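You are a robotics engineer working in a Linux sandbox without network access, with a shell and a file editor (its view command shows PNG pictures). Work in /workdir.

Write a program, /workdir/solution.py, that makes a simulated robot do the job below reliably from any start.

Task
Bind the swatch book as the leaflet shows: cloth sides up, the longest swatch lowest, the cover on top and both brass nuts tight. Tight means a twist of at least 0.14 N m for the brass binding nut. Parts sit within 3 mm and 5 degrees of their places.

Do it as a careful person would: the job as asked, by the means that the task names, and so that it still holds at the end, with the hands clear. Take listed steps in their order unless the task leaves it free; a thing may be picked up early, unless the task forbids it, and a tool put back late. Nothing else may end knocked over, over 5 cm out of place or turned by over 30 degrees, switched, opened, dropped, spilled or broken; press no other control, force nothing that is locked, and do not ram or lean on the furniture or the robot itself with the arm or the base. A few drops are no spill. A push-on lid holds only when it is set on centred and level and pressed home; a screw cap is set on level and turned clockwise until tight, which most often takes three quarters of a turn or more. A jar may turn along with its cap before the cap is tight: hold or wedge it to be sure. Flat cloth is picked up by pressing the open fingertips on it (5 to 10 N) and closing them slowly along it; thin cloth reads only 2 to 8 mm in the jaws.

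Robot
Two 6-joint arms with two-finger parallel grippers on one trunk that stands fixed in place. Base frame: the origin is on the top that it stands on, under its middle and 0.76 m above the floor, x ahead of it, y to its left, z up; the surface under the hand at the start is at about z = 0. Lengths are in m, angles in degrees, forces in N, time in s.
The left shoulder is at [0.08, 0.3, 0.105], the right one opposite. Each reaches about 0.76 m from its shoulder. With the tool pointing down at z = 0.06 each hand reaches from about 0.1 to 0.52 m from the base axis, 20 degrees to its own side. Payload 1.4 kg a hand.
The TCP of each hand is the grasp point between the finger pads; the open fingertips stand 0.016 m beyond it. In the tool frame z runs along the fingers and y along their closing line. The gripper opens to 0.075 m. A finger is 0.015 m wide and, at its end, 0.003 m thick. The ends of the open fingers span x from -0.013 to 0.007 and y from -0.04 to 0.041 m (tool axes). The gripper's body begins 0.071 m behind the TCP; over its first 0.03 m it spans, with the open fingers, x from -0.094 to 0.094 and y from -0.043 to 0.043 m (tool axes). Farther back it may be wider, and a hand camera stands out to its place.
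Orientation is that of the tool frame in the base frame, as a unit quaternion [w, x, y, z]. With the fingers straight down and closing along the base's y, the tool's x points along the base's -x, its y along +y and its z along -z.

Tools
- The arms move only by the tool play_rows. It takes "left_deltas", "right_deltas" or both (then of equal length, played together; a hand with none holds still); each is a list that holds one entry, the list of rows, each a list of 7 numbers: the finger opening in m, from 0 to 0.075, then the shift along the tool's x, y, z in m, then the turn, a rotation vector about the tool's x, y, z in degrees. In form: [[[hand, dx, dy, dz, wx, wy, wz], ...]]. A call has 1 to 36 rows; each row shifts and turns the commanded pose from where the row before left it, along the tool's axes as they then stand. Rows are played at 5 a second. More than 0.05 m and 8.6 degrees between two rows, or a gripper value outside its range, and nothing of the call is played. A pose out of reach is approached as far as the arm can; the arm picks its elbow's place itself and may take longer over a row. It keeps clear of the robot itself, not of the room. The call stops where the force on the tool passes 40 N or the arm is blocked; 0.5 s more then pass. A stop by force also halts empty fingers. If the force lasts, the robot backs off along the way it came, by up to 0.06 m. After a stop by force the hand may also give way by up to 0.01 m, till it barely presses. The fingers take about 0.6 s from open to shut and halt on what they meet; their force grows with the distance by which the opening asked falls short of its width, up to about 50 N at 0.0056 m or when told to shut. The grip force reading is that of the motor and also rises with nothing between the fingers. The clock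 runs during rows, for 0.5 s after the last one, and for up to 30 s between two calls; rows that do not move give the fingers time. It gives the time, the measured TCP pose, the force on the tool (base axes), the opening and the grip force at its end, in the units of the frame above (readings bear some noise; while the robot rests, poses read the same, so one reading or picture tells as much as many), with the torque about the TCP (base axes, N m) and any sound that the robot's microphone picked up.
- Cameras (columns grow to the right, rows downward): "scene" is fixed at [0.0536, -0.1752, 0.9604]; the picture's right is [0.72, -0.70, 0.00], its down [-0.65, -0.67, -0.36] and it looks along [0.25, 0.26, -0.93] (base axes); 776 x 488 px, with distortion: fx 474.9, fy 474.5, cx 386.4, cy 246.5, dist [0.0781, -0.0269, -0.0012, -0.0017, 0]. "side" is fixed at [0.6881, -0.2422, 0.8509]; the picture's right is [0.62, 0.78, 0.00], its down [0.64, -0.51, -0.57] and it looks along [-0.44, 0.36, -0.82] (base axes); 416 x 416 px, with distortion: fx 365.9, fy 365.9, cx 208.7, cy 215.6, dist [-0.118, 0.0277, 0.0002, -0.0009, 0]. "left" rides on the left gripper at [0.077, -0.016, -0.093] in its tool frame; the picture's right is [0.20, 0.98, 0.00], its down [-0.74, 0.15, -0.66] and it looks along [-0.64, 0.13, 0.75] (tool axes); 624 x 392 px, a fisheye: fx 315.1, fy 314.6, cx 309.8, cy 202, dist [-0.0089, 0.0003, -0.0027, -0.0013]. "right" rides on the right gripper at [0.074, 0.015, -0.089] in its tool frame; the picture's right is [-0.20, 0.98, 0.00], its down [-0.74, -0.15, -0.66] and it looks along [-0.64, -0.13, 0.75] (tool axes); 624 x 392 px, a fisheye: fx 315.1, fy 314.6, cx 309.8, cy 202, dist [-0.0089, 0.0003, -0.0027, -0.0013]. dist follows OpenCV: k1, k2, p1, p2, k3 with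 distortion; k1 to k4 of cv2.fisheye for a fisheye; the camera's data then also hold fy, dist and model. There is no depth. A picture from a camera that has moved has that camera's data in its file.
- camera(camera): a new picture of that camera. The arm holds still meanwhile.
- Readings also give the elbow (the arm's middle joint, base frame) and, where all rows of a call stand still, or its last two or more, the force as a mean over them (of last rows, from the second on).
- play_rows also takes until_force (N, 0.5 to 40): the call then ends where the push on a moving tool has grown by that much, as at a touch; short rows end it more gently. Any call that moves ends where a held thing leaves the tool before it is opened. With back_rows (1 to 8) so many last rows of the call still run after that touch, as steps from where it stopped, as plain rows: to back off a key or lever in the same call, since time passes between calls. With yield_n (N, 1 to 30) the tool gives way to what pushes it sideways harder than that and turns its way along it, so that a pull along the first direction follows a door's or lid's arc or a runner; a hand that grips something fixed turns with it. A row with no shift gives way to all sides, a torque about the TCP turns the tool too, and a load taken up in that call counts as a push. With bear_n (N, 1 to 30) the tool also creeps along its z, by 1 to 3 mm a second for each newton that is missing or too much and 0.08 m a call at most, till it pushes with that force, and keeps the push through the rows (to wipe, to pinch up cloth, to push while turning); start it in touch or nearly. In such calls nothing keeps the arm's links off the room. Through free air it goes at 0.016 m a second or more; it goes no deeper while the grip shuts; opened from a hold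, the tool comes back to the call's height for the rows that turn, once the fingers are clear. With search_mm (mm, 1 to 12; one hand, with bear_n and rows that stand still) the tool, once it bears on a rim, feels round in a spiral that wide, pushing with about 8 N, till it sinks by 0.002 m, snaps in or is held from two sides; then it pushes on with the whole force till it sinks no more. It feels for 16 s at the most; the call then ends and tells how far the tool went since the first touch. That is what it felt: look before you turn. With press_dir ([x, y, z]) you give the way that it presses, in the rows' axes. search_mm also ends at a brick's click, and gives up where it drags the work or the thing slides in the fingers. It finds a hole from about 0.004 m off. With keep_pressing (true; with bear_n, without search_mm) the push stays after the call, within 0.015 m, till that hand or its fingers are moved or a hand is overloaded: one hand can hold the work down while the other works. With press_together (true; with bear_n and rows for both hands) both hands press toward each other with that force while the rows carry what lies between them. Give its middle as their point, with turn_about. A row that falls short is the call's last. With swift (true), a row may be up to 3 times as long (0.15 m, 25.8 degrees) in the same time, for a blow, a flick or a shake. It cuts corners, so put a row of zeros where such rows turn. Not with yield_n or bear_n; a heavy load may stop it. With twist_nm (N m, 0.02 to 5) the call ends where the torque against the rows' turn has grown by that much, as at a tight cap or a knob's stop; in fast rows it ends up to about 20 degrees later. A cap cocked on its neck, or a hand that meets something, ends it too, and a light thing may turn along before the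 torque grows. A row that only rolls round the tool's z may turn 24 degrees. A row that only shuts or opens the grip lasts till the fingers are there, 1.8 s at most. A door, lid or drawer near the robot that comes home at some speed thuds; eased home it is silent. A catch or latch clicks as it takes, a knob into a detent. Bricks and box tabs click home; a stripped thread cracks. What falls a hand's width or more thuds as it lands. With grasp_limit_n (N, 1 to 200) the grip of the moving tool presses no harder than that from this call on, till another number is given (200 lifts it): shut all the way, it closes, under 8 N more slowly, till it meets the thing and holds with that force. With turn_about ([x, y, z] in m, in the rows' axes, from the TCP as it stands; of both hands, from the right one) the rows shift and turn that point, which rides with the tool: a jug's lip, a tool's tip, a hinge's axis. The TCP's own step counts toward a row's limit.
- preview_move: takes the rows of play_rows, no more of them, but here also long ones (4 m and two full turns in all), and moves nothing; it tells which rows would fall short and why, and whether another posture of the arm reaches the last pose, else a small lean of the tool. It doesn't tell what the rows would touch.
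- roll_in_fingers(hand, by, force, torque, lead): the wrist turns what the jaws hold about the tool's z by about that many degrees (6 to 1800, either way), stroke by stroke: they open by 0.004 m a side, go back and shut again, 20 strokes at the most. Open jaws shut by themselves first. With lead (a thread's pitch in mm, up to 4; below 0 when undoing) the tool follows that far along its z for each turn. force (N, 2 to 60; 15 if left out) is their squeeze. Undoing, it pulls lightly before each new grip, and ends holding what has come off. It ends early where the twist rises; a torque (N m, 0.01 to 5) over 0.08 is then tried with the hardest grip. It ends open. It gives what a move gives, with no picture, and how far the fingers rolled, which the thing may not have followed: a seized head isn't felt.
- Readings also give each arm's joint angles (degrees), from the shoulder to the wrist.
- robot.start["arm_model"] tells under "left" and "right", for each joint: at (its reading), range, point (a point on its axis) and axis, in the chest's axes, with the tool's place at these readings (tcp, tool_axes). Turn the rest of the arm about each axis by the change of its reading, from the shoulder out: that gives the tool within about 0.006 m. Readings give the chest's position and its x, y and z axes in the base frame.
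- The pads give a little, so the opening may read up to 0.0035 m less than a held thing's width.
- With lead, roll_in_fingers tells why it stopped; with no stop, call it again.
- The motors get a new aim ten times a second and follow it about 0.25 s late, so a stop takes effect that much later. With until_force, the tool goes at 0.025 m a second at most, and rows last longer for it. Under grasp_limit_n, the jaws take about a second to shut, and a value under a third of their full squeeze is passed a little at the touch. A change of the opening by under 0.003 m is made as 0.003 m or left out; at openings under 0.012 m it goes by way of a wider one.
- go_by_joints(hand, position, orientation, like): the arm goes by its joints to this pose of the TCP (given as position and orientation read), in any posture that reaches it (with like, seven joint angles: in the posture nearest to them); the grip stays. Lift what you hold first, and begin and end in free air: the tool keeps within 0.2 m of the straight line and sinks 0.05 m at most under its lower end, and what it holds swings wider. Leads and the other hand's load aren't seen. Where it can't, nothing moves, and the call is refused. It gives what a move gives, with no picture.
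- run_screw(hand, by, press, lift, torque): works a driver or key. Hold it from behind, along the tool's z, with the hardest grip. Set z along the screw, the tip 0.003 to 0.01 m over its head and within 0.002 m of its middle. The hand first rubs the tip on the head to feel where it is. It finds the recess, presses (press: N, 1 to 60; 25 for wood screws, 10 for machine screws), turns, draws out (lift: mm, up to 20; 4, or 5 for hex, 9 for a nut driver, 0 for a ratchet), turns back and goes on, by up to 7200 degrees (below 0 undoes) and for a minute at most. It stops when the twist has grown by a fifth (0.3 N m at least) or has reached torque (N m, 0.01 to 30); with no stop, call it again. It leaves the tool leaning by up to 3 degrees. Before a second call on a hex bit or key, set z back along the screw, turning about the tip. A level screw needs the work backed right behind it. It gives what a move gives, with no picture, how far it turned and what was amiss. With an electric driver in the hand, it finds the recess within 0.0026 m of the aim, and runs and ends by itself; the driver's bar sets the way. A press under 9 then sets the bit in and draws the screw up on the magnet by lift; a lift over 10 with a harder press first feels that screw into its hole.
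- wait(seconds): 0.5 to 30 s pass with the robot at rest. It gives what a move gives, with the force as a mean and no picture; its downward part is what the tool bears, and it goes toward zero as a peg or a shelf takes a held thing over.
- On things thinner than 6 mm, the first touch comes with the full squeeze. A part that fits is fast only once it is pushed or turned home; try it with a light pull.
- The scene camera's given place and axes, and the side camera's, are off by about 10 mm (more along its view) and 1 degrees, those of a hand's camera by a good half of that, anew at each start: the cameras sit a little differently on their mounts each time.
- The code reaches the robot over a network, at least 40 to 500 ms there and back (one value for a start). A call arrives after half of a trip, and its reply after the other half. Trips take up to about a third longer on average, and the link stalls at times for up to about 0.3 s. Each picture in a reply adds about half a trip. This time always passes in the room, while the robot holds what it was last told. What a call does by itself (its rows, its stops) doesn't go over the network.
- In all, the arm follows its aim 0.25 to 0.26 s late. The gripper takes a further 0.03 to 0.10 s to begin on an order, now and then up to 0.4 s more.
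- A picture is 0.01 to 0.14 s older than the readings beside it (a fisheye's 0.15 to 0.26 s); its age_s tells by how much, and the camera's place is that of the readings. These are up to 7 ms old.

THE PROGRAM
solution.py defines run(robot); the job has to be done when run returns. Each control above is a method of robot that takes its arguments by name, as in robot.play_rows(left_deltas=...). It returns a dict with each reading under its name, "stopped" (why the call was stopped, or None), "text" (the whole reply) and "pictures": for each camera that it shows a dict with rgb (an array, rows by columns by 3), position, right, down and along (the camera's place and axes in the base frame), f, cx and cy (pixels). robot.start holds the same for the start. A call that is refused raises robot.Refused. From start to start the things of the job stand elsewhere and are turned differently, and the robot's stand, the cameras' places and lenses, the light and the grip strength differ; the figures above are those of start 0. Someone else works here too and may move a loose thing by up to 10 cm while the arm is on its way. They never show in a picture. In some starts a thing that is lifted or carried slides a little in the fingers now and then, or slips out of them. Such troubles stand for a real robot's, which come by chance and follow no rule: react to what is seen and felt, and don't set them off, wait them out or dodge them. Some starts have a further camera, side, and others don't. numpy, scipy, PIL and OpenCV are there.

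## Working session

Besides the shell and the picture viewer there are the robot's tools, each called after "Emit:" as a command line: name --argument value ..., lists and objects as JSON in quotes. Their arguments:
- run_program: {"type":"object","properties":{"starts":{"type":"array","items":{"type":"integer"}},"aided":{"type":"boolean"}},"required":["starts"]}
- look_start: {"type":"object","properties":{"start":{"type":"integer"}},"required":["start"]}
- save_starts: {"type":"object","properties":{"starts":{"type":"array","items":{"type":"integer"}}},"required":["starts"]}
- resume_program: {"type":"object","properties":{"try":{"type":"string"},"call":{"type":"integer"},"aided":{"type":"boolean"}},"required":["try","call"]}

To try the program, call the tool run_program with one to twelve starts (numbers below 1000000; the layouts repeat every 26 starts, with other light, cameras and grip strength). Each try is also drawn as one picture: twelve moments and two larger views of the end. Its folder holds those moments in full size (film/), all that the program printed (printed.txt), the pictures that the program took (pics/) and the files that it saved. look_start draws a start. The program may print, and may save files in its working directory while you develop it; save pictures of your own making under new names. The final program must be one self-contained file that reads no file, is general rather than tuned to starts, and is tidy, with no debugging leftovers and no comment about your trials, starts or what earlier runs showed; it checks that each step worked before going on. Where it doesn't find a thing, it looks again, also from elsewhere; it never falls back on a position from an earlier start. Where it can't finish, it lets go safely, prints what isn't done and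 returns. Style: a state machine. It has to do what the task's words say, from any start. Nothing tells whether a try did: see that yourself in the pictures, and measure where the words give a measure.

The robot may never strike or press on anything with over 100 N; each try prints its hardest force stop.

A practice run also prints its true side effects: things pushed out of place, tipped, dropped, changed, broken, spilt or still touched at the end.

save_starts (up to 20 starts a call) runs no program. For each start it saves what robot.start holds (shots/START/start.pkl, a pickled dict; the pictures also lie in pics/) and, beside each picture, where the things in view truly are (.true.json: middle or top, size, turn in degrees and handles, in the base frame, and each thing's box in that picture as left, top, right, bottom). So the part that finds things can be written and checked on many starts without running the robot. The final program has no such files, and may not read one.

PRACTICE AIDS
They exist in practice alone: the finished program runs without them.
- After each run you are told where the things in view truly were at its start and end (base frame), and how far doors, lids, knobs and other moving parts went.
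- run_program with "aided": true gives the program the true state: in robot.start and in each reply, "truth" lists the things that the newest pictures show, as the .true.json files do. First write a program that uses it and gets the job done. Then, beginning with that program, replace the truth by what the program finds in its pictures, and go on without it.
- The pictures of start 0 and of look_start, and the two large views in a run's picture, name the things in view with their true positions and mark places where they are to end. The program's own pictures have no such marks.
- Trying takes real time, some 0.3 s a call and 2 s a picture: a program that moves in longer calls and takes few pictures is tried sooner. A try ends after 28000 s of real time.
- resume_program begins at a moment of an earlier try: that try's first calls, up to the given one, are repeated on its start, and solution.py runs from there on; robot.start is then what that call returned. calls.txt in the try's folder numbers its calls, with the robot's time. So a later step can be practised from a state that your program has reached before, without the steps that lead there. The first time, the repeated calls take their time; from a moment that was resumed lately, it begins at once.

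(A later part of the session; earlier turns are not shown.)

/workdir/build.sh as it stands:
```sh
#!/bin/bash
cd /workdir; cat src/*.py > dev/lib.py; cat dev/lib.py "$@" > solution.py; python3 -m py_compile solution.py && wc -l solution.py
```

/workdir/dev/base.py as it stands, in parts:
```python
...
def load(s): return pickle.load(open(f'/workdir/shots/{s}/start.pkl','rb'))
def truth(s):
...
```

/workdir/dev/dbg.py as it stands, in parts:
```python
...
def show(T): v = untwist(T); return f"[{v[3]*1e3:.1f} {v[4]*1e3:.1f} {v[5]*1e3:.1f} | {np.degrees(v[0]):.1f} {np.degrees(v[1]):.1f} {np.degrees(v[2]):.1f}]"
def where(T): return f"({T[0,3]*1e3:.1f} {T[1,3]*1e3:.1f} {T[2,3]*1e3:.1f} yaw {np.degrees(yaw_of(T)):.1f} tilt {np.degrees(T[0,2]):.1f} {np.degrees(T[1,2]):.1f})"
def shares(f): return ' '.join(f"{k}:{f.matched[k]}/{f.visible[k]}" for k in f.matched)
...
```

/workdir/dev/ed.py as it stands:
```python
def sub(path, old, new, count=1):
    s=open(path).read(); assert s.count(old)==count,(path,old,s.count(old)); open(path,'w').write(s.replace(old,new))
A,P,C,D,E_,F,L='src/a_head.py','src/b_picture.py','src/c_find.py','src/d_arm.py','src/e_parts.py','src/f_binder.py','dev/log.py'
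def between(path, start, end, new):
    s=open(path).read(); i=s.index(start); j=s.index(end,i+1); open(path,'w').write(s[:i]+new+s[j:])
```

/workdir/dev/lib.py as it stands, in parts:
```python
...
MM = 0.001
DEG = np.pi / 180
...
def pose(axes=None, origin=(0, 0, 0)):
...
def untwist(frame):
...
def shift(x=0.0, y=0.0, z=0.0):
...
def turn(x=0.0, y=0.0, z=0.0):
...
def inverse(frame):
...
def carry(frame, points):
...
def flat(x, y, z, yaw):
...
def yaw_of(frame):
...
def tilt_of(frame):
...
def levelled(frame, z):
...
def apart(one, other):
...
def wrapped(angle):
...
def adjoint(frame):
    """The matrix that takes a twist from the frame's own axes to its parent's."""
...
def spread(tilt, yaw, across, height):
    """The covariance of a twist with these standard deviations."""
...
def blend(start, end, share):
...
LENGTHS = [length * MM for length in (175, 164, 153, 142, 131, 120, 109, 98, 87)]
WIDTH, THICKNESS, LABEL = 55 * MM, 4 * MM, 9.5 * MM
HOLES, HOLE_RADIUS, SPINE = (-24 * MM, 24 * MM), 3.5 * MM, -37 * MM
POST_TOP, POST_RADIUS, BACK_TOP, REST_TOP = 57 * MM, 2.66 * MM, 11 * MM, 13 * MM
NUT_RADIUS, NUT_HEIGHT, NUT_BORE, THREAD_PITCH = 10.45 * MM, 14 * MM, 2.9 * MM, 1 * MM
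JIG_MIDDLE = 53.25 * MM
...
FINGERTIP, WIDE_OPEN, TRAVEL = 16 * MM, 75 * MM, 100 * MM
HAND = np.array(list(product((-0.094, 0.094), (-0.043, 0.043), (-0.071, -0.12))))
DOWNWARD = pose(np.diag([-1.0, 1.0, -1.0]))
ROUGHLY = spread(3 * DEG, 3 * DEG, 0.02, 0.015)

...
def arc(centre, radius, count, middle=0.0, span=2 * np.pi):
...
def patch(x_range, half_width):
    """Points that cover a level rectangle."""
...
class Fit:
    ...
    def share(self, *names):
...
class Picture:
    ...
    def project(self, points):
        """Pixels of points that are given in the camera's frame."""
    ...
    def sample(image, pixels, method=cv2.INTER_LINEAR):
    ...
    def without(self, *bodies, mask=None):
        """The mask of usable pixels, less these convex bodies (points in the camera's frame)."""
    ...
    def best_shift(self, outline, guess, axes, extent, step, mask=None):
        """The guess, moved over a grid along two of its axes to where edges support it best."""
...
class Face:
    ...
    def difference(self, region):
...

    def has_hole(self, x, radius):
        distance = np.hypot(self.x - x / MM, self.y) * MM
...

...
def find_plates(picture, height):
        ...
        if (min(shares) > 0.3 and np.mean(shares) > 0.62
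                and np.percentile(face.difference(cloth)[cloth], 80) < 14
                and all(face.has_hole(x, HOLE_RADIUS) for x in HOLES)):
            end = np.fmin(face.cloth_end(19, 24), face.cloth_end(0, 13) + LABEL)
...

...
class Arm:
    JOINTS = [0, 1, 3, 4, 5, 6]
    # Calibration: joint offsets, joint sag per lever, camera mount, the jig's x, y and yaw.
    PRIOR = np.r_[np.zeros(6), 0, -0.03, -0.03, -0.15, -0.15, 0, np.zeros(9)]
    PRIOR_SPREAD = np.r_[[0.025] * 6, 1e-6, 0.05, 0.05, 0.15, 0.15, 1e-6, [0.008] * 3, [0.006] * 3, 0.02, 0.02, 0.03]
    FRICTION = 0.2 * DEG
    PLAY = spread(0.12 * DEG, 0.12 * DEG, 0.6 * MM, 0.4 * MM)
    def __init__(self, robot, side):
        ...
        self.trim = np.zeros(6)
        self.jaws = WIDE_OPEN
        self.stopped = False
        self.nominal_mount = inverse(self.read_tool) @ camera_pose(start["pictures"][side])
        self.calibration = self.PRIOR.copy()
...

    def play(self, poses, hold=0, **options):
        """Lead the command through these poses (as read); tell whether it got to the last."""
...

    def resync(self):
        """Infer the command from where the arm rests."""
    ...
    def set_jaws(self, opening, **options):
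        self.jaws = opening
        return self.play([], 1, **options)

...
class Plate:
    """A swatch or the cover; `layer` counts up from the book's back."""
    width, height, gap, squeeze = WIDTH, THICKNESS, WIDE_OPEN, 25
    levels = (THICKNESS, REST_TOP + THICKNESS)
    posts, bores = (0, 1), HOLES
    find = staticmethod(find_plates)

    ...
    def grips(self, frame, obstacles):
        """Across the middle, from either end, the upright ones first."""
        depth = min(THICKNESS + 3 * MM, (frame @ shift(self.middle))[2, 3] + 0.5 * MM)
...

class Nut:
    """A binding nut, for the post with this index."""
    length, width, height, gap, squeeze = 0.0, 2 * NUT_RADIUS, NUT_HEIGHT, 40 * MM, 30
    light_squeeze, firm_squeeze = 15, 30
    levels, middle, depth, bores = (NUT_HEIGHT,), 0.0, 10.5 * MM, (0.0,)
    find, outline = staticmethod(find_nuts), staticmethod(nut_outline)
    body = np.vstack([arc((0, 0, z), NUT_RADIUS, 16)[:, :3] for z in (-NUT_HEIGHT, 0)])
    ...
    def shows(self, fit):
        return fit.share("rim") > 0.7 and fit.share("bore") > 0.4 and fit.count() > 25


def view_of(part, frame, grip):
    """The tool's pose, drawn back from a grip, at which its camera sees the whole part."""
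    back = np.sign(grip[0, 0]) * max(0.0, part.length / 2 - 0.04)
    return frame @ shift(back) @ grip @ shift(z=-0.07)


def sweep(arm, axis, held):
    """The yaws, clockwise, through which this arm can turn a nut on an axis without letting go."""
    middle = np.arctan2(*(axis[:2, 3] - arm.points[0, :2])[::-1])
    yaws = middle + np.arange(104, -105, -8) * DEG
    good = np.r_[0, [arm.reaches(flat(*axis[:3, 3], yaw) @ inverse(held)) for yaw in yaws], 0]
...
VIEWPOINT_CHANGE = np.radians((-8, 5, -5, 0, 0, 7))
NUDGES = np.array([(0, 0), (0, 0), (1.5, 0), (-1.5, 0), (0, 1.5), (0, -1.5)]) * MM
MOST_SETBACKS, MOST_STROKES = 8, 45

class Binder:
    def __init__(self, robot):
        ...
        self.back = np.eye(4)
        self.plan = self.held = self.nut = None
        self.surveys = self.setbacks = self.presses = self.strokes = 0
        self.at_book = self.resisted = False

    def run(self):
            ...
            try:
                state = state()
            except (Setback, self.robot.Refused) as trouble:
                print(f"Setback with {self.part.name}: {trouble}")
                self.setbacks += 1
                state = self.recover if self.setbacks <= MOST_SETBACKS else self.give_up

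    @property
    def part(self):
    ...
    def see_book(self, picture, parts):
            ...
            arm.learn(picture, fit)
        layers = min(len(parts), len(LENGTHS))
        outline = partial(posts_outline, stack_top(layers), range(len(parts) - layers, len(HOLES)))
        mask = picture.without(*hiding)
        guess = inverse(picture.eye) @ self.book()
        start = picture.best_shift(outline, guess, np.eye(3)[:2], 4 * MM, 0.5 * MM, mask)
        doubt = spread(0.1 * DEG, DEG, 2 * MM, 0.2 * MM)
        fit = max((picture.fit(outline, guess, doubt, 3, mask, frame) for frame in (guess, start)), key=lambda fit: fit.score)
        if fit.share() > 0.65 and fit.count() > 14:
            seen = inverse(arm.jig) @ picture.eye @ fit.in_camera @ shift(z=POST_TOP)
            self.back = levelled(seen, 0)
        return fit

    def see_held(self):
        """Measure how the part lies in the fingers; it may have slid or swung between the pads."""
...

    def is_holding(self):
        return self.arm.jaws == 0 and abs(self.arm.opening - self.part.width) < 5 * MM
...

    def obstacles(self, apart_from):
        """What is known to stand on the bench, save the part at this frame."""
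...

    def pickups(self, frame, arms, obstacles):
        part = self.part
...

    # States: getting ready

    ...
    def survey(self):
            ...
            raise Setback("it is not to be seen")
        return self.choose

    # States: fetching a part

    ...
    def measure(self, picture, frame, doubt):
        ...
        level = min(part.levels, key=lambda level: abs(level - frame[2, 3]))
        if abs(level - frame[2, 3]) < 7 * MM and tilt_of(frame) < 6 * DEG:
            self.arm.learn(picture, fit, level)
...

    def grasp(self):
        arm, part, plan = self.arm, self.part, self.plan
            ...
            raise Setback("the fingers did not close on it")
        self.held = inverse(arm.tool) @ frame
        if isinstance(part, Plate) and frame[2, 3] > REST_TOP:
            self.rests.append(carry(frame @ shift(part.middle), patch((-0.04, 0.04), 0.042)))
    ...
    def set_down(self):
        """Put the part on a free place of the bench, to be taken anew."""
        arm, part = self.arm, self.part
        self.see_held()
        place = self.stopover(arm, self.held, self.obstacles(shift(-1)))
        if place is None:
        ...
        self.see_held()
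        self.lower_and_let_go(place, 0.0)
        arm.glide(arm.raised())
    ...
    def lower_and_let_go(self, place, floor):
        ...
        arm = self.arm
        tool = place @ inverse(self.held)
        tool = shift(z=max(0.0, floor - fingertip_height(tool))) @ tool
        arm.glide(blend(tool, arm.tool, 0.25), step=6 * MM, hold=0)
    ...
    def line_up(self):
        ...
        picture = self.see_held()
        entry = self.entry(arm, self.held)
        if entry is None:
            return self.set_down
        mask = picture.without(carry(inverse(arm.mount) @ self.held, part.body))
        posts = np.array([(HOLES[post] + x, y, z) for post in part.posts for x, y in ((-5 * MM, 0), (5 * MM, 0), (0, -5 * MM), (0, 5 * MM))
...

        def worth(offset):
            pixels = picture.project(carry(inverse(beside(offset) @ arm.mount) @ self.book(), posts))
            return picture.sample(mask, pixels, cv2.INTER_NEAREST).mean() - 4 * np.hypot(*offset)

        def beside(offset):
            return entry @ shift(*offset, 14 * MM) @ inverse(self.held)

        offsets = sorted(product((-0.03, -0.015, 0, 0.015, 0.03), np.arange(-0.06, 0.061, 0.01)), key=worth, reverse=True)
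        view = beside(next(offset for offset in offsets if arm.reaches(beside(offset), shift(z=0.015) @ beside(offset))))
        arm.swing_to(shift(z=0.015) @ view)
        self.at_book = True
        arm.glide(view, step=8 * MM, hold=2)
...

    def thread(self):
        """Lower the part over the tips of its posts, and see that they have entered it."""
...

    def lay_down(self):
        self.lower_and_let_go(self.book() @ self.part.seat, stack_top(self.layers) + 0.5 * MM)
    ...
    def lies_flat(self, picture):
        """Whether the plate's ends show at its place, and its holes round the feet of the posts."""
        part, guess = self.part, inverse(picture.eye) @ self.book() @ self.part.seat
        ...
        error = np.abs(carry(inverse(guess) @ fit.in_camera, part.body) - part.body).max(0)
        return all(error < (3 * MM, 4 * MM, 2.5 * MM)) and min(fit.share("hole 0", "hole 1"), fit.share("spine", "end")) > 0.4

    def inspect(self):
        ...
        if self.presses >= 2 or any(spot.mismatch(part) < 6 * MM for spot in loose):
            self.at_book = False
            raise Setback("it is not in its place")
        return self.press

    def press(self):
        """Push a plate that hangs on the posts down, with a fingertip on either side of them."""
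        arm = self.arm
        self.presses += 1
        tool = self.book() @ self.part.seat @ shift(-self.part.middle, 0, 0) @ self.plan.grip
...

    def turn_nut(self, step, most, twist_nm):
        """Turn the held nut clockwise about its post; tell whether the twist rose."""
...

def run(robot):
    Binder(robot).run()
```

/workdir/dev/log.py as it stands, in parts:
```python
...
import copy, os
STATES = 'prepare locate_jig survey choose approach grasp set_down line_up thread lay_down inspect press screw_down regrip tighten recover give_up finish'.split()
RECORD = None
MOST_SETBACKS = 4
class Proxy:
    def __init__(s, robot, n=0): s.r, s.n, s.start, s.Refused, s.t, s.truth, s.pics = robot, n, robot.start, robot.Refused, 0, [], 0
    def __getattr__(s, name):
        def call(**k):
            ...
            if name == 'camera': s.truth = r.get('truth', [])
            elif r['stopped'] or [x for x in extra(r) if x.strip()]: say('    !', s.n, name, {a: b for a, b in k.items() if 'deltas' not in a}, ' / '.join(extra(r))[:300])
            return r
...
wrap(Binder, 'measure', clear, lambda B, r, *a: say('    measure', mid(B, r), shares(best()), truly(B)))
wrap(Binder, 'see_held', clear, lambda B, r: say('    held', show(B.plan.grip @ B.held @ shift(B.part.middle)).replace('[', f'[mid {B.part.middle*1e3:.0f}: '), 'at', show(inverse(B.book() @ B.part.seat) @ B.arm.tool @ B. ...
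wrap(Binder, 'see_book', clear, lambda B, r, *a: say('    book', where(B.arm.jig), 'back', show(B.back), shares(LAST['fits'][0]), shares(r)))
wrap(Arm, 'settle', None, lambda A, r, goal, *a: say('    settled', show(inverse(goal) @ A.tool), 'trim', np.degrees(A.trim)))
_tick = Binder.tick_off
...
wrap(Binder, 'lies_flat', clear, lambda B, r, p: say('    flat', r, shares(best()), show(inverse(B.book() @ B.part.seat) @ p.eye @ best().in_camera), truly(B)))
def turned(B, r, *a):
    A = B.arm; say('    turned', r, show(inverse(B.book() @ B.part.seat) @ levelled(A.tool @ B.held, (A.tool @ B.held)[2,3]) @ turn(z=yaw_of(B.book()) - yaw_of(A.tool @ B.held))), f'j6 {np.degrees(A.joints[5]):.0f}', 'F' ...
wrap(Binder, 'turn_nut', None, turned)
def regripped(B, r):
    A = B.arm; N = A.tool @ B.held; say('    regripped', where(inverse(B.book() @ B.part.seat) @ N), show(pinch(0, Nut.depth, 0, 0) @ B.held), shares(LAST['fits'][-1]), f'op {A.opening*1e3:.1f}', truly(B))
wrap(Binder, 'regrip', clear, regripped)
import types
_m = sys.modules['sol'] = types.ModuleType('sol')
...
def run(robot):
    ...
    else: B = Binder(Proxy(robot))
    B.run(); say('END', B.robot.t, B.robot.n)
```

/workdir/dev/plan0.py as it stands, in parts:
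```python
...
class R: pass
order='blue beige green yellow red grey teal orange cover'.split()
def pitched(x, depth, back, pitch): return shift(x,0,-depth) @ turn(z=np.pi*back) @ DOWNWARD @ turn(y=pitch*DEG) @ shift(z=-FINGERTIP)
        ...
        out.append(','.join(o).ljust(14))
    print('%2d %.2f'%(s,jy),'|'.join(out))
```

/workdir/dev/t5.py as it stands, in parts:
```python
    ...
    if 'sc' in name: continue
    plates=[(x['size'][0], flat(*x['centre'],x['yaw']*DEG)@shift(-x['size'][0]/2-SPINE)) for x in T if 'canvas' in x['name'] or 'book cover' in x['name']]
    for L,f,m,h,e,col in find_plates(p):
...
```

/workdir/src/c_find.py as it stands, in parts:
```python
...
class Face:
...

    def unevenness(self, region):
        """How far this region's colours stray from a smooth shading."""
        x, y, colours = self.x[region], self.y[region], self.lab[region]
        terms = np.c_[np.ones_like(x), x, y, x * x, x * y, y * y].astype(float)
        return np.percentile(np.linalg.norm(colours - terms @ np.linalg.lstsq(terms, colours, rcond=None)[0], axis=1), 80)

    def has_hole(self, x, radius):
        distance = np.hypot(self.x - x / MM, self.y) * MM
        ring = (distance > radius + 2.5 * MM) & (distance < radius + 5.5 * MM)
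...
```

```bash
cd /workdir; cat > /tmp/e.py <<'EOF'
exec(open('/workdir/dev/ed.py').read())
between(C,"    def unevenness(self, region):","    def has_hole",'''    def unevenness(self, region):
        """How far this region's colours stray from one colour, or else from a smooth shading."""
        x, y, colours = self.x[region], self.y[region], self.lab[region]
        terms = np.c_[np.ones(len(x)), x, y, x * x, x * y, y * y]
        shading = terms @ np.linalg.lstsq(terms, colours, rcond=None)[0]
        return min(np.percentile(np.linalg.norm(colours - smooth, axis=1), 80) for smooth in (np.median(colours, axis=0), shading))

''')
sub(C,'''                and np.percentile(face.difference(cloth)[cloth], 80) < 14
''','''                and face.unevenness(cloth) < 14
''')
# --- arm
sub(D,'''        self.jaws = WIDE_OPEN
        self.stopped''','''        self.jaws = self.sent_jaws = WIDE_OPEN
        self.stopped''')
sub(D,'''    # Calibration

    @property
    def mount''','''    def has_room(self, *goals):
        """Whether the robot's own body leaves the hand room to go to these poses, and a little nearer."""
        outward = goals[-1][:2, 3] - self.points[0, :2]
        if np.linalg.norm(outward) > 0.21:
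            return True
        postures = [self.posture(shift(*-5 * MM * outward / np.linalg.norm(outward)) @ goal)[0] for goal in goals]
        poses = [self.chain(joints + self.trim)[0] for joints in self.curve(self.joints, postures[0])[::4] + postures]
        rows = [self.row(start, end) for start, end in zip([self.command] + poses, poses)]
        return "body" not in self.robot.preview_move(**{f"{self.side}_deltas": [rows]})["text"]

    # Calibration

    @property
    def mount''')
between(D,"    def play(self, poses","    def resync",'''    def row(self, start, end):
        step = untwist(inverse(start) @ end)
        return [float(value) for value in (self.jaws, *step[3:], *np.degrees(step[:3]))]

    def play(self, poses, hold, **options):
        """Set the jaws, then lead the command through these poses (as read); tell whether it got to the last."""
        frames = [self.command] * (1 if self.jaws == self.sent_jaws else 2)
        most = 20 * DEG if options.get("swift") else 8.4 * DEG
        for goal in poses:
            last, step = frames[-1], untwist(inverse(frames[-1]) @ goal)
            count = max(1, int(np.ceil(max(np.linalg.norm(step[:3]) / most, np.linalg.norm(step[3:]) / 0.045))))
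            frames += [blend(last, goal, (index + 1) / count) for index in range(count)]
        frames += frames[-1:] * hold
        return all(self.play_rows(frames[first:first + 37], **options) for first in range(0, len(frames) - 1, 36))

    def play_rows(self, frames, **options):
        rows = [self.row(start, end) for start, end in zip(frames, frames[1:])]
        self.take(self.robot.play_rows(**{f"{self.side}_deltas": [rows]}, **options))
        lag = untwist(inverse(frames[-1]) @ self.read_tool)
        self.stopped = bool(self.reply["stopped"] or "out of reach" in self.reply["text"]
                            or np.linalg.norm(lag[3:]) > 0.025 or np.linalg.norm(lag[:3]) > 6 * DEG)
        self.command, self.sent_jaws = frames[-1], self.jaws
        if self.stopped:
            self.resync()
        return not self.stopped

''')
sub(D,'''        self.jaws = opening
        return self.play([], 1, **options)''','''        self.jaws, self.sent_jaws = opening, None
        self.play([], 0, **options)''')
# --- parts
sub(E_,'''    width, height, gap, squeeze = WIDTH, THICKNESS, WIDE_OPEN, 25
''','''    width, height, gap, squeeze, size_doubt = WIDTH, THICKNESS, WIDE_OPEN, 25, 0.002
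''')
between(E_,'''        """Across the middle, from either end''',"class Nut:",'''        """Across the plate, from either end; first the upright ones at its middle, which reach between the rest's rails."""
        deep = min(THICKNESS + 3 * MM, (frame @ shift(self.middle))[2, 3] + 0.5 * MM)
        return [(frame, pinch(self.middle + offset, THICKNESS if offset else deep, yaw, pitch * DEG))
                for offset in (0, -0.03, 0.03, -0.05, 0.05) if abs(offset) < self.length / 2 - 0.012
                for pitch in (0, -8, 8, -15, 15, -21, 21) for yaw in (0, np.pi)]

    def shows(self, fit):
        edges = "near", "far", "spine", "end"
        return fit.share("near", "far") > 0.7 and fit.share(*edges) > 0.7 and fit.count(*edges) > 35


''')
sub(E_,'''    length, width, height, gap, squeeze = 0.0, 2 * NUT_RADIUS, NUT_HEIGHT, 40 * MM, 30
    light_squeeze, firm_squeeze = 15, 30
''','''    length, width, height, gap, squeeze, size_doubt = 0.0, 2 * NUT_RADIUS, NUT_HEIGHT, 40 * MM, 200, 0.025
    turning_gap, light_squeeze, twist = 35 * MM, 15, 0.2
''')
sub(E_,'''        return fit.share("rim") > 0.7 and fit.share("bore") > 0.4 and fit.count() > 25
''','''        return fit.share("rim") > 0.6 and fit.share("rim", "bore") > 0.55 and fit.count() > 35
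''')
sub(E_,'''    back = np.sign(grip[0, 0]) * max(0.0, part.length / 2 - 0.04)
    return frame @ shift(back) @ grip @ shift(z=-0.07)''','''    back = np.sign(grip[0, 0]) * max(0.0, part.length / 2 - 0.04)
    return frame @ shift(back) @ grip @ shift(z=-0.07 - abs(grip[0, 3] - part.middle))


def upright(held, most):
    """The hold as it would be if the part had swung no farther than this between the pads."""
    swing = np.arctan2(-held[0, 2], -held[2, 2])
    return PADS @ turn(y=np.clip(swing, -most, most) - swing) @ inverse(PADS) @ held''')
sub(A,'''DOWNWARD = pose(np.diag([-1.0, 1.0, -1.0]))
''','''DOWNWARD, PADS = pose(np.diag([-1.0, 1.0, -1.0])), shift(z=10 * MM)
''')
# --- binder
sub(F,'''NUDGES = np.array([(0, 0), (0, 0), (1.5, 0), (-1.5, 0), (0, 1.5), (0, -1.5)]) * MM
MOST_SETBACKS, MOST_STROKES = 8, 45''','''NUDGES = np.array([(0, 0), (0, 0), (-2.5, 0), (2.5, 0), (0, -2.5), (0, 2.5)]) * MM
WIGGLE = np.vstack([arc((0, 0, -5.5 * MM), 2.5 * MM, 10)[:, :3], (0, 0, -6.5 * MM)])
MOST_SETBACKS = 8''')
sub(F,'''        self.plan = self.held = self.nut = None
        self.surveys = self.setbacks = self.presses = self.strokes = 0
        self.at_book = self.resisted = False
''','''        self.plan = self.held = self.first_held = self.nut = None
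        self.surveys = self.setbacks = self.presses = self.turns = 0
        self.at_book = False
''')
sub(F,'''        layers = min(len(parts), len(LENGTHS))
        outline = partial(posts''','''        layers = min(len(parts), len(LENGTHS))
        if layers == len(LENGTHS):
            cover = parts[layers - 1]
            fit = picture.fit(cover.outline, inverse(picture.eye) @ self.book() @ cover.seat,
                              spread(DEG, DEG, 2 * MM, 2 * MM), 4, picture.without(*hiding, *bound[layers:]))
            if cover.shows(fit):
                arm.learn(picture, fit, cover.seat[2, 3])
        if len(parts) - layers == len(HOLES):
            return
        outline = partial(posts''')
sub(F,'''            self.back = levelled(seen, 0)
        return fit
''','''            self.back = levelled(seen, 0)
''')
between(F,"    def see_held(self):","    def is_holding",'''    def measure_held(self, picture):
        """Measure how the part lies in the fingers, for it may have slid or swung; tell whether it shows."""
        arm, part = self.arm, self.part
        mask = picture.clear if isinstance(part, Plate) else picture.lens
        guess, pads = inverse(arm.mount) @ self.held, inverse(self.held) @ PADS
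        lever = adjoint(pads)
        doubt = lever @ np.diag(np.square([1.5 * DEG, 20 * DEG, 1.5 * DEG, 15 * MM, 1.5 * MM, 15 * MM])) @ lever.T
        starts = [guess] + [picture.best_shift(part.outline, guess @ pads @ turn(y=swing * DEG) @ inverse(pads),
                                               pads[:3, [0, 2]].T, 12 * MM, MM, mask) for swing in (0, -7, 7, -15, 15, -25, 25)]
        fit = max((picture.fit(part.outline, guess, doubt, 4, mask, start) for start in starts), key=lambda fit: fit.score)
        if part.shows(fit):
            expected = inverse(arm.mount) @ self.first_held
            slide = 0.5 * MM + 0.4 * np.linalg.norm((fit.in_camera - expected)[:3, 3])
            self.held = arm.mount @ fit.drawn_to(expected, spread(1, 1, slide, slide), part.size_doubt)
        return part.shows(fit)

    def see_held(self):
        picture = self.arm.look()
        if not (self.is_holding() and self.measure_held(picture)):
            raise Setback("it is not in the fingers as it should be")
        return picture

    def see_nut(self, height_doubt):
        """Measure the nut on its post; tell whether it is there."""
        picture, part = self.arm.look(), self.part
        to_go = max(0.0, THREAD_TURNS - self.turns) * THREAD_PITCH
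        expected = inverse(picture.eye) @ self.book() @ part.seat @ shift(z=to_go)
        starts = [expected @ shift(z=height) for height in np.arange(-4, 9, 2) * MM]
        fit = max((picture.fit(part.outline, start, spread(DEG, 0.1 * DEG, 2 * MM, 2 * MM), 5, picture.lens) for start in starts),
                  key=lambda fit: fit.score)
        nut = picture.eye @ fit.drawn_to(expected, spread(1, 1, 1.2 * MM, height_doubt), part.size_doubt)
        self.nut = levelled(nut, nut[2, 3])
        return part.shows(fit) and apart(nut, self.book() @ part.seat) < 5 * MM

''')
between(F,"    def obstacles(self, apart_from):","    def pickups",'''    def obstacles(self, apart_from=None):
        """What is known to stand on the bench, save the part at this frame."""
        points = [carry(self.arm.jig @ shift(JIG_MIDDLE), patch((-0.125, 0.125), 0.043))] + self.rests
        points += [spot.footprint() for spot in self.spots if apart_from is None or apart(spot.frame, apart_from) > 10 * MM]
        points += [arm.points[0] + patch((-0.06, 0.04), 0.1) for arm in self.arms.values()]
        return cKDTree(np.vstack(points)[:, :2])

    def entry(self, arm, held):
        """Where the part is when it just touches the tips of its posts; None if the arm cannot work there."""
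        part = self.part
        seat = self.book(arm) @ part.seat
        if tilt_of(held @ DOWNWARD) > 26 * DEG or abs(inverse(held)[0, 3] - part.middle) > 22 * MM:
            return None
        for yaw in sweep(arm, seat, held)[:-8] if isinstance(part, Nut) else [yaw_of(seat)]:
            entry = flat(*seat[:2, 3], POST_TOP + part.height, yaw)
            if arm.reaches(levelled(entry, seat[2, 3]) @ inverse(held), shift(z=0.03) @ entry @ inverse(held)):
                return entry
        return None

''')
between(F,"    def pickups","    # States: getting ready",'''    def pickups(self, frame, arms, obstacles, direct):
        """The ways to take the part from this place; direct ones also bring it onto its posts."""
        part = self.part
        for (turned, grip), arm in product(part.grips(frame, obstacles), arms):
            stations = view_of(part, turned, grip), shift(z=0.035) @ turned @ grip, turned @ grip, shift(z=0.07) @ turned @ grip
            if (arm.reaches(*stations) and not (direct and self.entry(arm, inverse(grip)) is None)
                    and arm.has_room(*stations)):
                yield Plan(arm, turned, grip)

    def stopover(self, arm, held):
        """A free place on the bench where this arm can set the part down and from where it can be bound."""
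        part, jig, obstacles = self.part, arm.jig, self.obstacles()
        places = [flat(x, y, part.height, yaw_of(jig) + yaw) @ shift(-part.middle) for x, y, yaw
                  in product(np.arange(0.15, 0.47, 0.015), np.arange(-0.1, 0.4, 0.02), np.arange(0, 360, 30) * DEG)]
        rooms = [min(clearance(carry(place, part.footprint), obstacles), 35 * MM) for place in places]
        askew = [abs(wrapped(yaw_of(place) - yaw_of(jig))) for place in places]
        for index in np.argsort([0.05 * apart(place, jig) + 0.005 * angle - room for place, room, angle in zip(places, rooms, askew)]):
            stations = shift(z=0.08) @ places[index] @ inverse(held), places[index] @ inverse(held)
            if (rooms[index] > 10 * MM and arm.reaches(*stations) and arm.has_room(*stations)
                    and any(self.pickups(places[index], self.arms.values(), obstacles, direct=True))):
                return places[index]
        return None

    def plan_for(self, frame, *choices):
        """A direct plan, from the first choice of arms that has one, or else one with a stopover."""
        obstacles = self.obstacles(frame)
        for arms in choices:
            if plan := next(self.pickups(frame, arms, obstacles, direct=True), None):
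                return plan
        for plan in islice(self.pickups(frame, choices[-1], obstacles, direct=False), 6):
            plan.stopover = self.stopover(plan.arm, inverse(plan.grip))
            if plan.stopover is not None:
                return plan
        self.forget(frame)
        raise Setback("no arm can take it from where it lies")

''')
between(F,"        if abs(level - frame[2, 3]) < 7 * MM and tilt_of","    def grasp",'''        if abs(level - frame[2, 3]) < 7 * MM and tilt_of(frame) < 7 * DEG:
            if isinstance(part, Plate):
                self.arm.learn(picture, fit, level)
            expected = inverse(picture.eye) @ levelled(frame, level)
            frame = picture.eye @ fit.drawn_to(expected, spread(1, 1, 1, MM), part.size_doubt)
            if abs(level - frame[2, 3]) < 3 * MM and (isinstance(part, Nut) or tilt_of(frame) < 3 * DEG):
                frame = levelled(frame, (level + frame[2, 3]) / 2)
        return frame

''')
sub(F,'''        self.held = inverse(arm.tool) @ frame
''','''        self.held = self.first_held = inverse(arm.tool) @ frame
''')
between(F,'''        self.see_held()
        place = self.stopover''',"        self.lower_and_let_go(place, 0.0)",'''        self.at_book = False
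        self.measure_held(arm.look())
        place = self.stopover(arm, upright(self.held, 22 * DEG))
        if place is None:
            raise Setback("there is no free place for it")
        arm.swing_to(shift(z=0.075) @ place @ inverse(upright(self.held, 22 * DEG)))
        self.measure_held(arm.look())
''')
sub(F,"        tool = place @ inverse(self.held)\n","        tool = place @ inverse(upright(self.held, 26 * DEG))\n")
between(F,"        def worth(offset):","        view = beside(",'''        def worth(offset):
            eye = beside(offset) @ arm.mount
            in_view = picture.sample(mask, picture.project(carry(inverse(eye) @ self.book(), posts)), cv2.INTER_NEAREST)
            slant = apart(eye, entry) / (eye[2, 3] - POST_TOP)
            return in_view.mean() - 3 * np.hypot(*offset) - 0.2 * slant

        def beside(offset):
            return entry @ shift(*offset, 14 * MM) @ inverse(self.held)

        offsets = sorted(product(np.arange(-0.06, 0.031, 0.015), np.arange(-0.06, 0.061, 0.01)), key=worth, reverse=True)
''')
between(F,"    def thread(self):","    def lay_down",'''    def over_posts(self, nudge):
        """The tool's pose at which the part, nudged sideways, just touches the tips of its posts."""
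        entry = self.entry(self.arm, self.held)
        if entry is None:
            raise Setback("it has slid too far in the fingers")
        return entry @ shift(*nudge) @ inverse(self.held)

    def is_threaded(self):
        self.see_held()
        bores = carry(self.arm.tool @ self.held, [(x, 0, -self.part.height) for x in self.part.bores])
        return bores[:, 2].max() < POST_TOP - self.part.sink

    def thread(self):
        """Lower the part over the tips of its posts, wiggling it if need be, until they have entered it."""
        arm = self.arm
        for nudge in NUDGES:
            tool = self.over_posts(nudge)
            arm.glide(shift(z=10 * MM) @ tool, shift(z=4 * MM) @ tool, step=8 * MM)
            self.see_book(self.see_held(), self.done)
            tool = self.over_posts(nudge)
            arm.settle(shift(z=3 * MM) @ tool)
            for points in ([WIGGLE[-1]], WIGGLE):
                arm.glide(*(shift(*point) @ tool for point in points), step=1.7 * MM, hold=2)
                if self.is_threaded():
                    return self.lay_down if isinstance(self.part, Plate) else self.start_nut
            arm.glide(shift(z=12 * MM) @ arm.tool, step=4 * MM)
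        raise Setback("it does not go onto the posts")

''')
sub(E_,"    posts, bores = (0, 1), HOLES\n","    posts, bores, sink = (0, 1), HOLES, 3.2 * MM\n")
sub(E_,"    levels, middle, depth, bores = (NUT_HEIGHT,), 0.0, 10.5 * MM, (0.0,)\n","    levels, middle, depth, bores, sink = (NUT_HEIGHT,), 0.0, 10.5 * MM, (0.0,), 2.4 * MM\n")
sub(F,'''        return all(error < (3 * MM, 4 * MM, 2.5 * MM)) and min(fit.share("hole 0", "hole 1"), fit.share("spine", "end")) > 0.4
''','''        return (all(error < (3 * MM, 4 * MM, 2.5 * MM)) and fit.share("spine", "end") > 0.4
                and (fit.share("hole 0", "hole 1") > 0.4 or fit.share("near", "far") > 0.8))
''')
sub(F,'''"""Whether the plate's ends show at its place, and its holes round the feet of the posts."""''','''"""Whether the plate's ends show at its place, and its sides or its holes too."""''')
between(F,"        self.setbacks = self.presses = self.strokes = 0\n        self.at_book = self.resisted","        return self.choose\n\n    # States: screwing",'''        self.setbacks = self.presses = self.turns = 0
        self.at_book = False
''')
between(F,"    def turn_nut(self","def run(robot)",'''    def turn_nut(self, step, **options):
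        """Shut the fingers on the nut and turn it clockwise as far as the wrist goes; tell whether that was stopped."""
        arm, held = self.arm, inverse(self.arm.tool) @ self.nut
        yaws = sweep(arm, self.nut, held)
        room = wrapped(yaw_of(self.nut) - yaws.mean()) + np.ptp(yaws) / 2 if len(yaws) else 0
        if room < 20 * DEG:
            raise Setback("the arm cannot turn it")
        angles = np.linspace(0, room, int(np.ceil(room / step)) + 1)[1:]
        tools = [self.nut @ flat(0, 0, -0.5 * MM - THREAD_PITCH * angle / (2 * np.pi), -angle) @ inverse(held) for angle in angles]
        arm.jaws, roll = 0.0, arm.joints[-1]
        arm.follow(arm.straight(*tools, angle=step + DEG), 1, **options)
        self.turns += abs(arm.joints[-1] - roll) / (2 * np.pi)
        self.nut = arm.tool @ held
        if not self.is_holding():
            raise Setback("the fingers did not close on it")
        return arm.stopped

    def start_nut(self):
        nut, self.held, self.turns = self.arm.tool @ self.held, None, 0
        self.nut = levelled(nut, nut[2, 3])
        self.turn_nut(8 * DEG, grasp_limit_n=30)
        return self.wind_back

    def wind_back(self):
        """Let go of the nut and turn the wrist back round it."""
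        arm, part = self.arm, self.part
        if arm.stopped:
            arm.let_go(part.turning_gap)
        nut = levelled(self.nut, max(self.nut[2, 3], part.seat[2, 3]))
        grip, yaws = part.turning_grip(arm, nut)
        first = yaws.mean() + wrapped(yaw_of(arm.tool @ inverse(grip)) - yaws.mean())
        steps = np.linspace(first, yaws[0], int(abs(yaws[0] - first) / (18 * DEG)) + 2)
        path = arm.straight(*(flat(*nut[:3, 3], yaw) @ grip for yaw in steps), angle=19 * DEG)
        arm.jaws = part.turning_gap
        if not arm.follow(path, 2, swift=True):
            raise Setback("the open fingers were stopped beside it")
        arm.retrim(path[-1])
        if not self.see_nut(1.2 * MM):
            raise Setback("it is not on its post")
        self.nut = flat(*self.nut[:3, 3], yaw_of(arm.tool @ inverse(grip)))
        return self.run_down if self.turns < THREAD_TURNS - 1 else self.tighten

    def run_down(self):
        """A quick stroke, with a grip so light that it slips rather than forces the thread."""
        self.turn_nut(16 * DEG, grasp_limit_n=self.part.light_squeeze, swift=True)
        return self.wind_back

    def tighten(self):
        """A slow stroke with a firm grip, which ends where the twist has risen enough."""
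        if self.turns > 2 * THREAD_TURNS:
            self.turns = THREAD_TURNS - 2
            raise Setback("it does not get tight")
        return self.check_nut if self.turn_nut(6 * DEG, grasp_limit_n=self.part.squeeze, twist_nm=self.part.twist) else self.wind_back

    def check_nut(self):
        """A tight nut must also be down on the cover."""
        arm, part = self.arm, self.part
        arm.let_go(part.turning_gap)
        if not self.see_nut(10 * MM) or self.nut[2, 3] > part.seat[2, 3] + 3.5 * MM:
            raise Setback("it is stiff, but not down on the cover")
        arm.glide(arm.raised(), step=0.01)
        return self.tick_off()

    def revisit_nut(self):
        """Look whether the nut has stayed on its post, and if so bring the fingers round it again."""
        arm, part = self.arm, self.part
        grip, yaws = part.turning_grip(arm, self.book() @ part.seat)
        arm.jaws = part.turning_gap
        arm.swing_to(flat(*self.book()[:2, 3], part.seat[2, 3] + 0.035, 0) @ turn(z=yaw_of(self.book())) @ shift(part.seat[0, 3])
                     @ turn(z=yaws[0] - yaw_of(self.book())) @ grip)
        if not self.see_nut(10 * MM):
            self.at_book = False
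            return self.recover
        tool = flat(*self.nut[:3, 3], yaws[0]) @ grip
        arm.glide(shift(z=0.015) @ tool, tool, step=5 * MM)
        return self.wind_back

    # States: ending

    def recover(self):
        """Get the hand free, and find out where the part is now."""
        arm = self.arm
        if self.held is not None and self.is_holding():
            arm.glide(arm.raised(), step=8 * MM)
            return self.set_down
        self.held = None
        arm.let_go(self.part.gap)
        arm.glide(arm.raised(), step=8 * MM)
        if not self.arms["left"].jig_sights:
            return self.locate_jig
        if self.at_book:
            return self.inspect if isinstance(self.part, Plate) else self.revisit_nut
        self.notice(arm.look(), [self.part.find])
        return self.choose

    def give_up(self):
        """Put down what the hand holds, and get the hands clear as far as that goes."""
        print("Not done:", ", ".join(part.name for part in self.todo))
        arm = self.arm
        steps = [lambda: arm.let_go(self.part.gap), lambda: arm.glide(arm.raised(), step=8 * MM), self.finish]
        if self.held is not None and self.is_holding():
            steps = [steps[1], self.set_down] + steps
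        for step in steps:
            try:
                step()
            except (Setback, self.robot.Refused) as trouble:
                print(f"While letting go: {trouble}")

    def finish(self):
        self.use(None)


''')
sub(F,'''        arm.swing_to(flat(*self.book()[:2, 3], part.seat[2, 3] + 0.035, 0) @ turn(z=yaw_of(self.book())) @ shift(part.seat[0, 3])
                     @ turn(z=yaws[0] - yaw_of(self.book())) @ grip)
''','''        arm.swing_to(shift(z=0.04) @ flat(*(self.book() @ part.seat)[:3, 3], yaws[0]) @ grip)
''')
EOF
python3 /tmp/e.py && ./build.sh && python3 -c "
import sys; sys.path.insert(0,'dev')
from lib import *
h=inverse(pinch(0,.01,0,0)); h2=PADS@turn(y=.7)@inverse(PADS)@h
print(np.degrees(tilt_of(h2@DOWNWARD)),np.degrees(tilt_of(upright(h2,.3)@DOWNWARD)),np.degrees(tilt_of(upright(inverse(pinch(0,.01,np.pi,-.5)),.3)@DOWNWARD)), np.degrees(tilt_of(inverse(pinch(0,.01,np.pi,-.2))@DOWNWARD)),np.degrees(tilt_of(DOWNWARD@inverse(pinch(0,.01,np.pi,-.2)))))"
```

```text
1506 solution.py
40.10704565915762 17.188733853924703 17.188733853924685 11.459155902616466 11.459155902616466
```

```bash
cd /workdir; cat > /tmp/e.py <<'EOF'
exec(open('/workdir/dev/ed.py').read())
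sub(F,'''        arm, held = self.arm, inverse(self.arm.tool) @ self.nut
''','''        arm, held = self.arm, inverse(self.arm.tool) @ self.nut
        held[1, 3] = 0
''')
sub(F,'''            try:
                state = state()
            except (Setback, self.robot.Refused) as trouble:
                print(f"Setback with {self.part.name}: {trouble}")
                self.setbacks += 1
                state = self.recover if self.setbacks <= MOST_SETBACKS else self.give_up
''','''            self.steps += 1
            try:
                state = state()
            except (Setback, self.robot.Refused) as trouble:
                print(f"Setback with {self.part.name}: {trouble}")
                self.setbacks += 1
                state = self.recover
            if self.setbacks > MOST_SETBACKS or self.steps > MOST_STEPS:
                state = self.give_up()
''')
sub(F,"MOST_SETBACKS = 8","MOST_SETBACKS, MOST_STEPS = 8, 200")
sub(F,"self.surveys = self.setbacks = self.presses = self.turns = 0","self.surveys = self.steps = self.setbacks = self.presses = self.turns = 0")
sub(F,"        self.setbacks = self.presses = self.turns = 0","        self.steps = self.setbacks = self.presses = self.turns = 0")
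sub(F,'''        if place is None:
            raise Setback("there is no free place for it")
''','''        if place is None:
            place = self.plan.frame
''')
sub(F,'''        self.lower_and_let_go(place, 0.0)''','''        self.lower_and_let_go(place, place[2, 3] - part.height)''')
sub(F,'"""Put the part on a free place of the bench, to be taken anew."""','"""Put the part on a free place of the bench, or else back where it lay, to be taken anew."""')
sub(F,'''        entry = self.entry(arm, self.held)
        if entry is None:
            return self.set_down
        mask =''','''        entry = self.over_posts((0, 0)) @ self.held
        mask =''')
sub(F,'''    def finish(self):
        self.use(None)
''','''    def finish(self):
        for arm in self.arms.values():
            self.park(arm)
''')
# dev log
sub(L,"press screw_down regrip tighten recover give_up finish","press start_nut wind_back run_down tighten check_nut revisit_nut recover give_up finish")
sub(L,"MOST_SETBACKS = 4","MOST_SETBACKS = 5")
sub(L,"            elif r['stopped'] or","            elif name == 'preview_move': s.previews = getattr(s, '_p', 0) + 1; s._p = s.previews\n            elif r['stopped'] or")
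sub(L,"s.r, s.n, s.start, s.Refused, s.t, s.truth, s.pics = robot, n, robot.start, robot.Refused, 0, [], 0","s.r, s.n, s.start, s.Refused, s.t, s.truth, s.pics, s._p = robot, n, robot.start, robot.Refused, 0, [], 0, 0")
between(L,"wrap(Binder, 'see_held'","wrap(Arm, 'settle'",'''wrap(Binder, 'measure_held', clear, lambda B, r, p: say('    held', '' if r else 'NOT SEEN', show(B.plan.grip @ B.held @ shift(B.part.middle) @ shift(-B.part.middle)), 'at', show(inverse(B.book() @ B.part.seat) @ B.arm.tool @ B.held), shares(best()), f"op {B.arm.opening*1e3:.1f}", truly(B)))
wrap(Binder, 'see_book', clear, lambda B, r, *a: say('    book', where(B.arm.jig), 'back', show(B.back), shares(LAST['fits'][0]), '|', shares(LAST['fits'][1]) if len(LAST['fits']) in (2, 4) else '', '|', shares(max(LAST['fits'][-2:], key=lambda f: f.score)), truly_back(B)))
def truly_back(B): return ' '.join(f"BACK({x['centre'][0]*1e3:.0f} {x['centre'][1]*1e3:.0f} yaw {x['yaw']:.0f})" for x in B.robot.truth if 'book back' in x['name'])
''')
between(L,"def turned(B","import types",'''def turned(B, r, *a):
    A = B.arm; say('    turned', r, f'{B.turns:.2f}', where(inverse(B.book() @ B.part.seat) @ B.nut), f'j6 {np.degrees(A.joints[5]):.0f}', 'F', A.force, 'M', A.reply[f'{A.side}_wrist_torque'], f'op {A.opening*1e3:.1f}', A.reply[f'{A.side}_grip_force'])
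wrap(Binder, 'turn_nut', None, turned)
wrap(Binder, 'see_nut', clear, lambda B, r, *a: say('    nut', r, where(inverse(B.book() @ B.part.seat) @ B.nut), 'in hand', (inverse(B.arm.tool) @ B.nut)[:3, 3] * 1e3, shares(best()), truly(B)))
''')
sub(L,"B.run(); say('END', B.robot.t, B.robot.n)","B.run(); say('END', B.robot.t, B.robot.n, 'previews', B.robot._p, 'todo', len(B.todo))")
EOF
python3 /tmp/e.py; cat > dev/strip.py <<'EOF'

_check = Binder.check_nut
def check_nut(B):
    if len(B.done) == 10 and int(os.getcwd().split('start')[-1]) % 3 == 0:
        for tw in (0.2, 0.3, 0.45, 0.8):
            say('  EXPERIMENT', tw); B.wind_back(); B.turn_nut(6 * DEG, grasp_limit_n=200, twist_nm=tw)
    return _check(B)
Binder.check_nut = check_nut
EOF
cat > dev/plan1.py <<'EOF'
import sys,pickle,time; sys.path.insert(0,'/workdir/dev')
from lib import *
from base import load, truth
S=np.array([[0,63,-58,70],[-21,-15,-58,119],[94,-20,-108,73],[-38,13,-57,121],[96,-23,-70,61]])*MM
class R:
    Refused=KeyError; n=0
    def preview_move(s,**k):
        s.n+=1; (key,(rows,)),=k.items(); a=s.B.arms[key[:-7]]; T=a.command; m=(1,1 if a.side=='left' else -1,1)
        for r in rows:
            T=T@twist(np.r_[np.radians(r[4:]),r[1:4]]); C=carry(T,S[:,:3]*m)-[*a.points[0,:2],0]; C[:,2]=np.maximum(C[:,2]-.106,0)
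            if (np.linalg.norm(C,axis=1)<S[:,3]+.002).any(): return {'text':'body'}
        return {'text':'ok'}
order='blue beige green yellow red grey teal orange cover'.split()
for s in map(int,sys.argv[1:]):
    T=truth(s); r=R(); r.start=load(s); B=r.B=Binder(r); t0=time.time()
    f=find_jig(p:=Picture(r.start['pictures']['scene'])); jy=(p.eye@f.in_camera)[1,3]-JIG_MIDDLE if f else .11
    jy={25:.01,11:.11}.get(s, .19 if s in (17,18,23) else .06 if jy<.1 else .16)
    for a in B.arms.values(): a.first_jig=flat(.28,jy+JIG_MIDDLE,0,-90*DEG); a.joints=PARKED.copy(); a.command=a.chain(PARKED)[0]
    P=[]
    for n in order:
        x=[x for x in T if (n+' canvas' in x['name'] or n=='cover' and 'book cover' in x['name'])]
        P.append(Spot(x[0]['size'][0],flat(*x[0]['centre'][:2],.017,x[0]['yaw']*DEG)@shift(-x[0]['size'][0]/2-SPINE),.2) if x else None)
    P+=[Spot(0.0,flat(*x['centre'][:2],.014,0),.2) for x in T if 'binding nut' in x['name']]
    B.spots=[x for x in P if x]; out=[]
    for sp in P:
        if sp:
            try:
                pl=B.plan_for(sp.frame,B.arms.values()); g=pl.grip
                if sp.length:
                    o=pl.arm.side[0]+'SR'[int(g[0,0]>0)]+f"{np.degrees(np.arcsin(-g[2,0])):.0f}".replace('-0','0'); B.rests.append(carry(sp.frame@shift(B.part.middle),patch((-.04,.04),.042)))
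                    off=(g@shift(z=FINGERTIP))[0,3]-B.part.middle
                    if abs(off)>.001: o+=f"@{off*1e3:.0f}"
                else: o=pl.arm.side[0]+f"{np.degrees(yaw_of(pl.frame)):.0f}p{np.degrees(np.arcsin(-g[2,0])):.0f}/{len(sweep(pl.arm,B.book(pl.arm)@B.part.seat,inverse(g)))}"
                if pl.stopover is not None: o+=f">{pl.stopover[0,3]:.2f},{pl.stopover[1,3]:.2f},{np.degrees(yaw_of(pl.stopover)):.0f}"
            except Setback as e: o='X'
            B.spots=[x for x in B.spots if x is not sp]
        else: o='?'
        out.append(o.ljust(4)); B.tick_off()
    print('%2d %.2f'%(s,jy),'|'.join(out),f"{time.time()-t0:.0f}s pv{r.n}",flush=True)
EOF
./build.sh; export OMP_NUM_THREADS=1 OPENBLAS_NUM_THREADS=1; (python3 dev/plan1.py $(seq 0 12) > /tmp/p1.txt 2>&1 &  python3 dev/plan1.py $(seq 13 25) > /tmp/p2.txt 2>&1; wait); cat /tmp/p1.txt /tmp/p2.txt
```

```text
1509 solution.py
 0 0.06 rR8 |lR0>0.17,0.22,-120|lS0 |rR8 |lS-8|rR8 |rR8 |lS0 |lS8 |l-15p-0/27|l-150p-0/27 3s pv4
 1 0.16 lS15|lR0 |lS0 |lS8 |lS0 |lS21|lS8 |lS0 |lS0 |l-90p-0/27|l45p-0/27 2s pv3
 2 0.16 lS15|lR-8|lS0 |lS8 |lS0 |rS0>0.17,0.12,180|lS8 |lS0 |lS0 |l75p-10/27|l90p-0/27 3s pv5
 3 0.16 lS15|lR0 |lR0 |lS8 |lR0 |rS0>0.17,0.12,180|lS8 |lR0 |lS0 |l90p-0/27|l90p-0/27 3s pv2
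 4 0.06 rR8 |X   |lS0 |lS8 |lS0 |rR8 |rR8 |lS0 |lS0 |l90p-0/27|r90p20/25 4s pv16
 5 0.06 rR8 |lR-21>0.17,0.06,-120|lS0 |rR8 |lS0 |rR8 |rR8 |lS0 |lS0 |l-135p-0/27|l90p-0/27 4s pv15
 6 0.06 rR8 |lS-8|lS0 |rR8 |lS0 |rR8 |rR8 |lS0 |lS8 |l-90p-0/27|l90p-0/27 2s pv4
 7 0.16 lS15|lR0 |lR0 |lS8 |lR0 |lS21|lS8 |lR0 |lS0 |l-105p-0/27|l-90p-0/27 2s pv4
 8 0.06 rR8 |lR0>0.17,0.20,-120|lS0 |rR8 |lS0 |rR8 |rR8 |lS0 |lS0 |l90p-10/27|l-90p-0/27 4s pv5
 9 0.06 rR8 |lR-8>0.17,0.10,-120|lS0 |rR8 |lS0 |rR8 |rR8 |lS0 |lS0 |l-105p-20/27|l90p-0/27 10s pv9
10 0.16 lS8 |lR0 |lS0 |lS8 |lS0 |lS15|lS8 |lS0 |lS0 |l90p-0/27|l-15p-0/27 2s pv1
11 0.11 rR15|lS0 |lS0 |lS8 |lS0 |rR15|lS15|lS0 |lS0 |l-45p-0/27|l90p-0/27 2s pv1
12 0.06 rR8 |X   |lS0 |rR8 |lS0 |rR8 |rR8 |lS0 |lS15|l90p-0/27|l-90p-0/27 4s pv17
13 0.06 rR8 |lS0 |lS0 |rR8 |lS0 |rR8 |rR8 |lS0 |lS8 |l-90p10/27|l-90p-0/27 3s pv2
14 0.16 lS8 |lS0 |lS0 |lS15|lS0 |lS15|lS8 |lS0 |lS0 |l30p-0/27|l-90p-0/27 2s pv3
15 0.16 rR21|lR0 |lS0 |lS8 |lR0 |rS0>0.17,0.12,180|lS15|lS0 |lS0 |l-120p-0/27|l90p-0/27 3s pv1
16 0.16 lS15|lR0 |lS0 |lS0 |lS0 |rR0>0.15,0.12,-90|lS8 |lS0 |lS0 |l90p-0/27|l90p-0/27 3s pv1
17 0.19 lS15|lR0 |lS0 |lS8 |lR0 |lS21|lS8 |lS0 |lS0 |l-90p-0/27|l-90p-0/27 2s pv1
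18 0.19 lS15|lR0 |lS0 |lS0 |lS0 |rR0>0.15,0.12,-90|lS0 |lS0 |lS0 |l-90p-0/27|r-90p-0/0>0.18,0.14,-30 14s pv5
19 0.16 lS15|lS0 |lS0 |lS8 |lS0 |lS21|lS8 |lS0 |lS0 |l90p-0/27|l-75p-0/27 2s pv1
20 0.06 rR8 |lS0 |lS0 |rR8 |lS0 |rR8 |rR8 |lS0 |lS8 |l-150p-0/27|r75p20/25 2s pv2
21 0.06 rR8 |lS-21>0.17,0.14,-120|lS0 |rR8 |lS0 |rR8 |rR8 |lS0 |lS8 |l45p-0/27|l-90p-0/27 4s pv15
22 0.06 rR8 |lS0 |lS0 |rR8 |lS0 |rR8 |rR8 |lS0 |lS15|l-90p-0/27|l90p-0/27 2s pv2
23 0.19 lS8 |lR0 |lS0 |lS8 |lS0 |lS15|lS8 |lS0 |lS0 |l90p-0/27|l-90p-0/27 2s pv1
24 0.16 lS15|X   |lS0 |lS8 |lS0 |lS21|lS8 |lS0 |lS0 |l-165p-10/27|l-90p-0/27 9s pv26
25 0.01 rR0 |lS0 |lS0 |rR0 |lS0 |rR0 |rR0 |lS0 |rR8 |l90p-0/27|l30p-0/27 1s pv2
```

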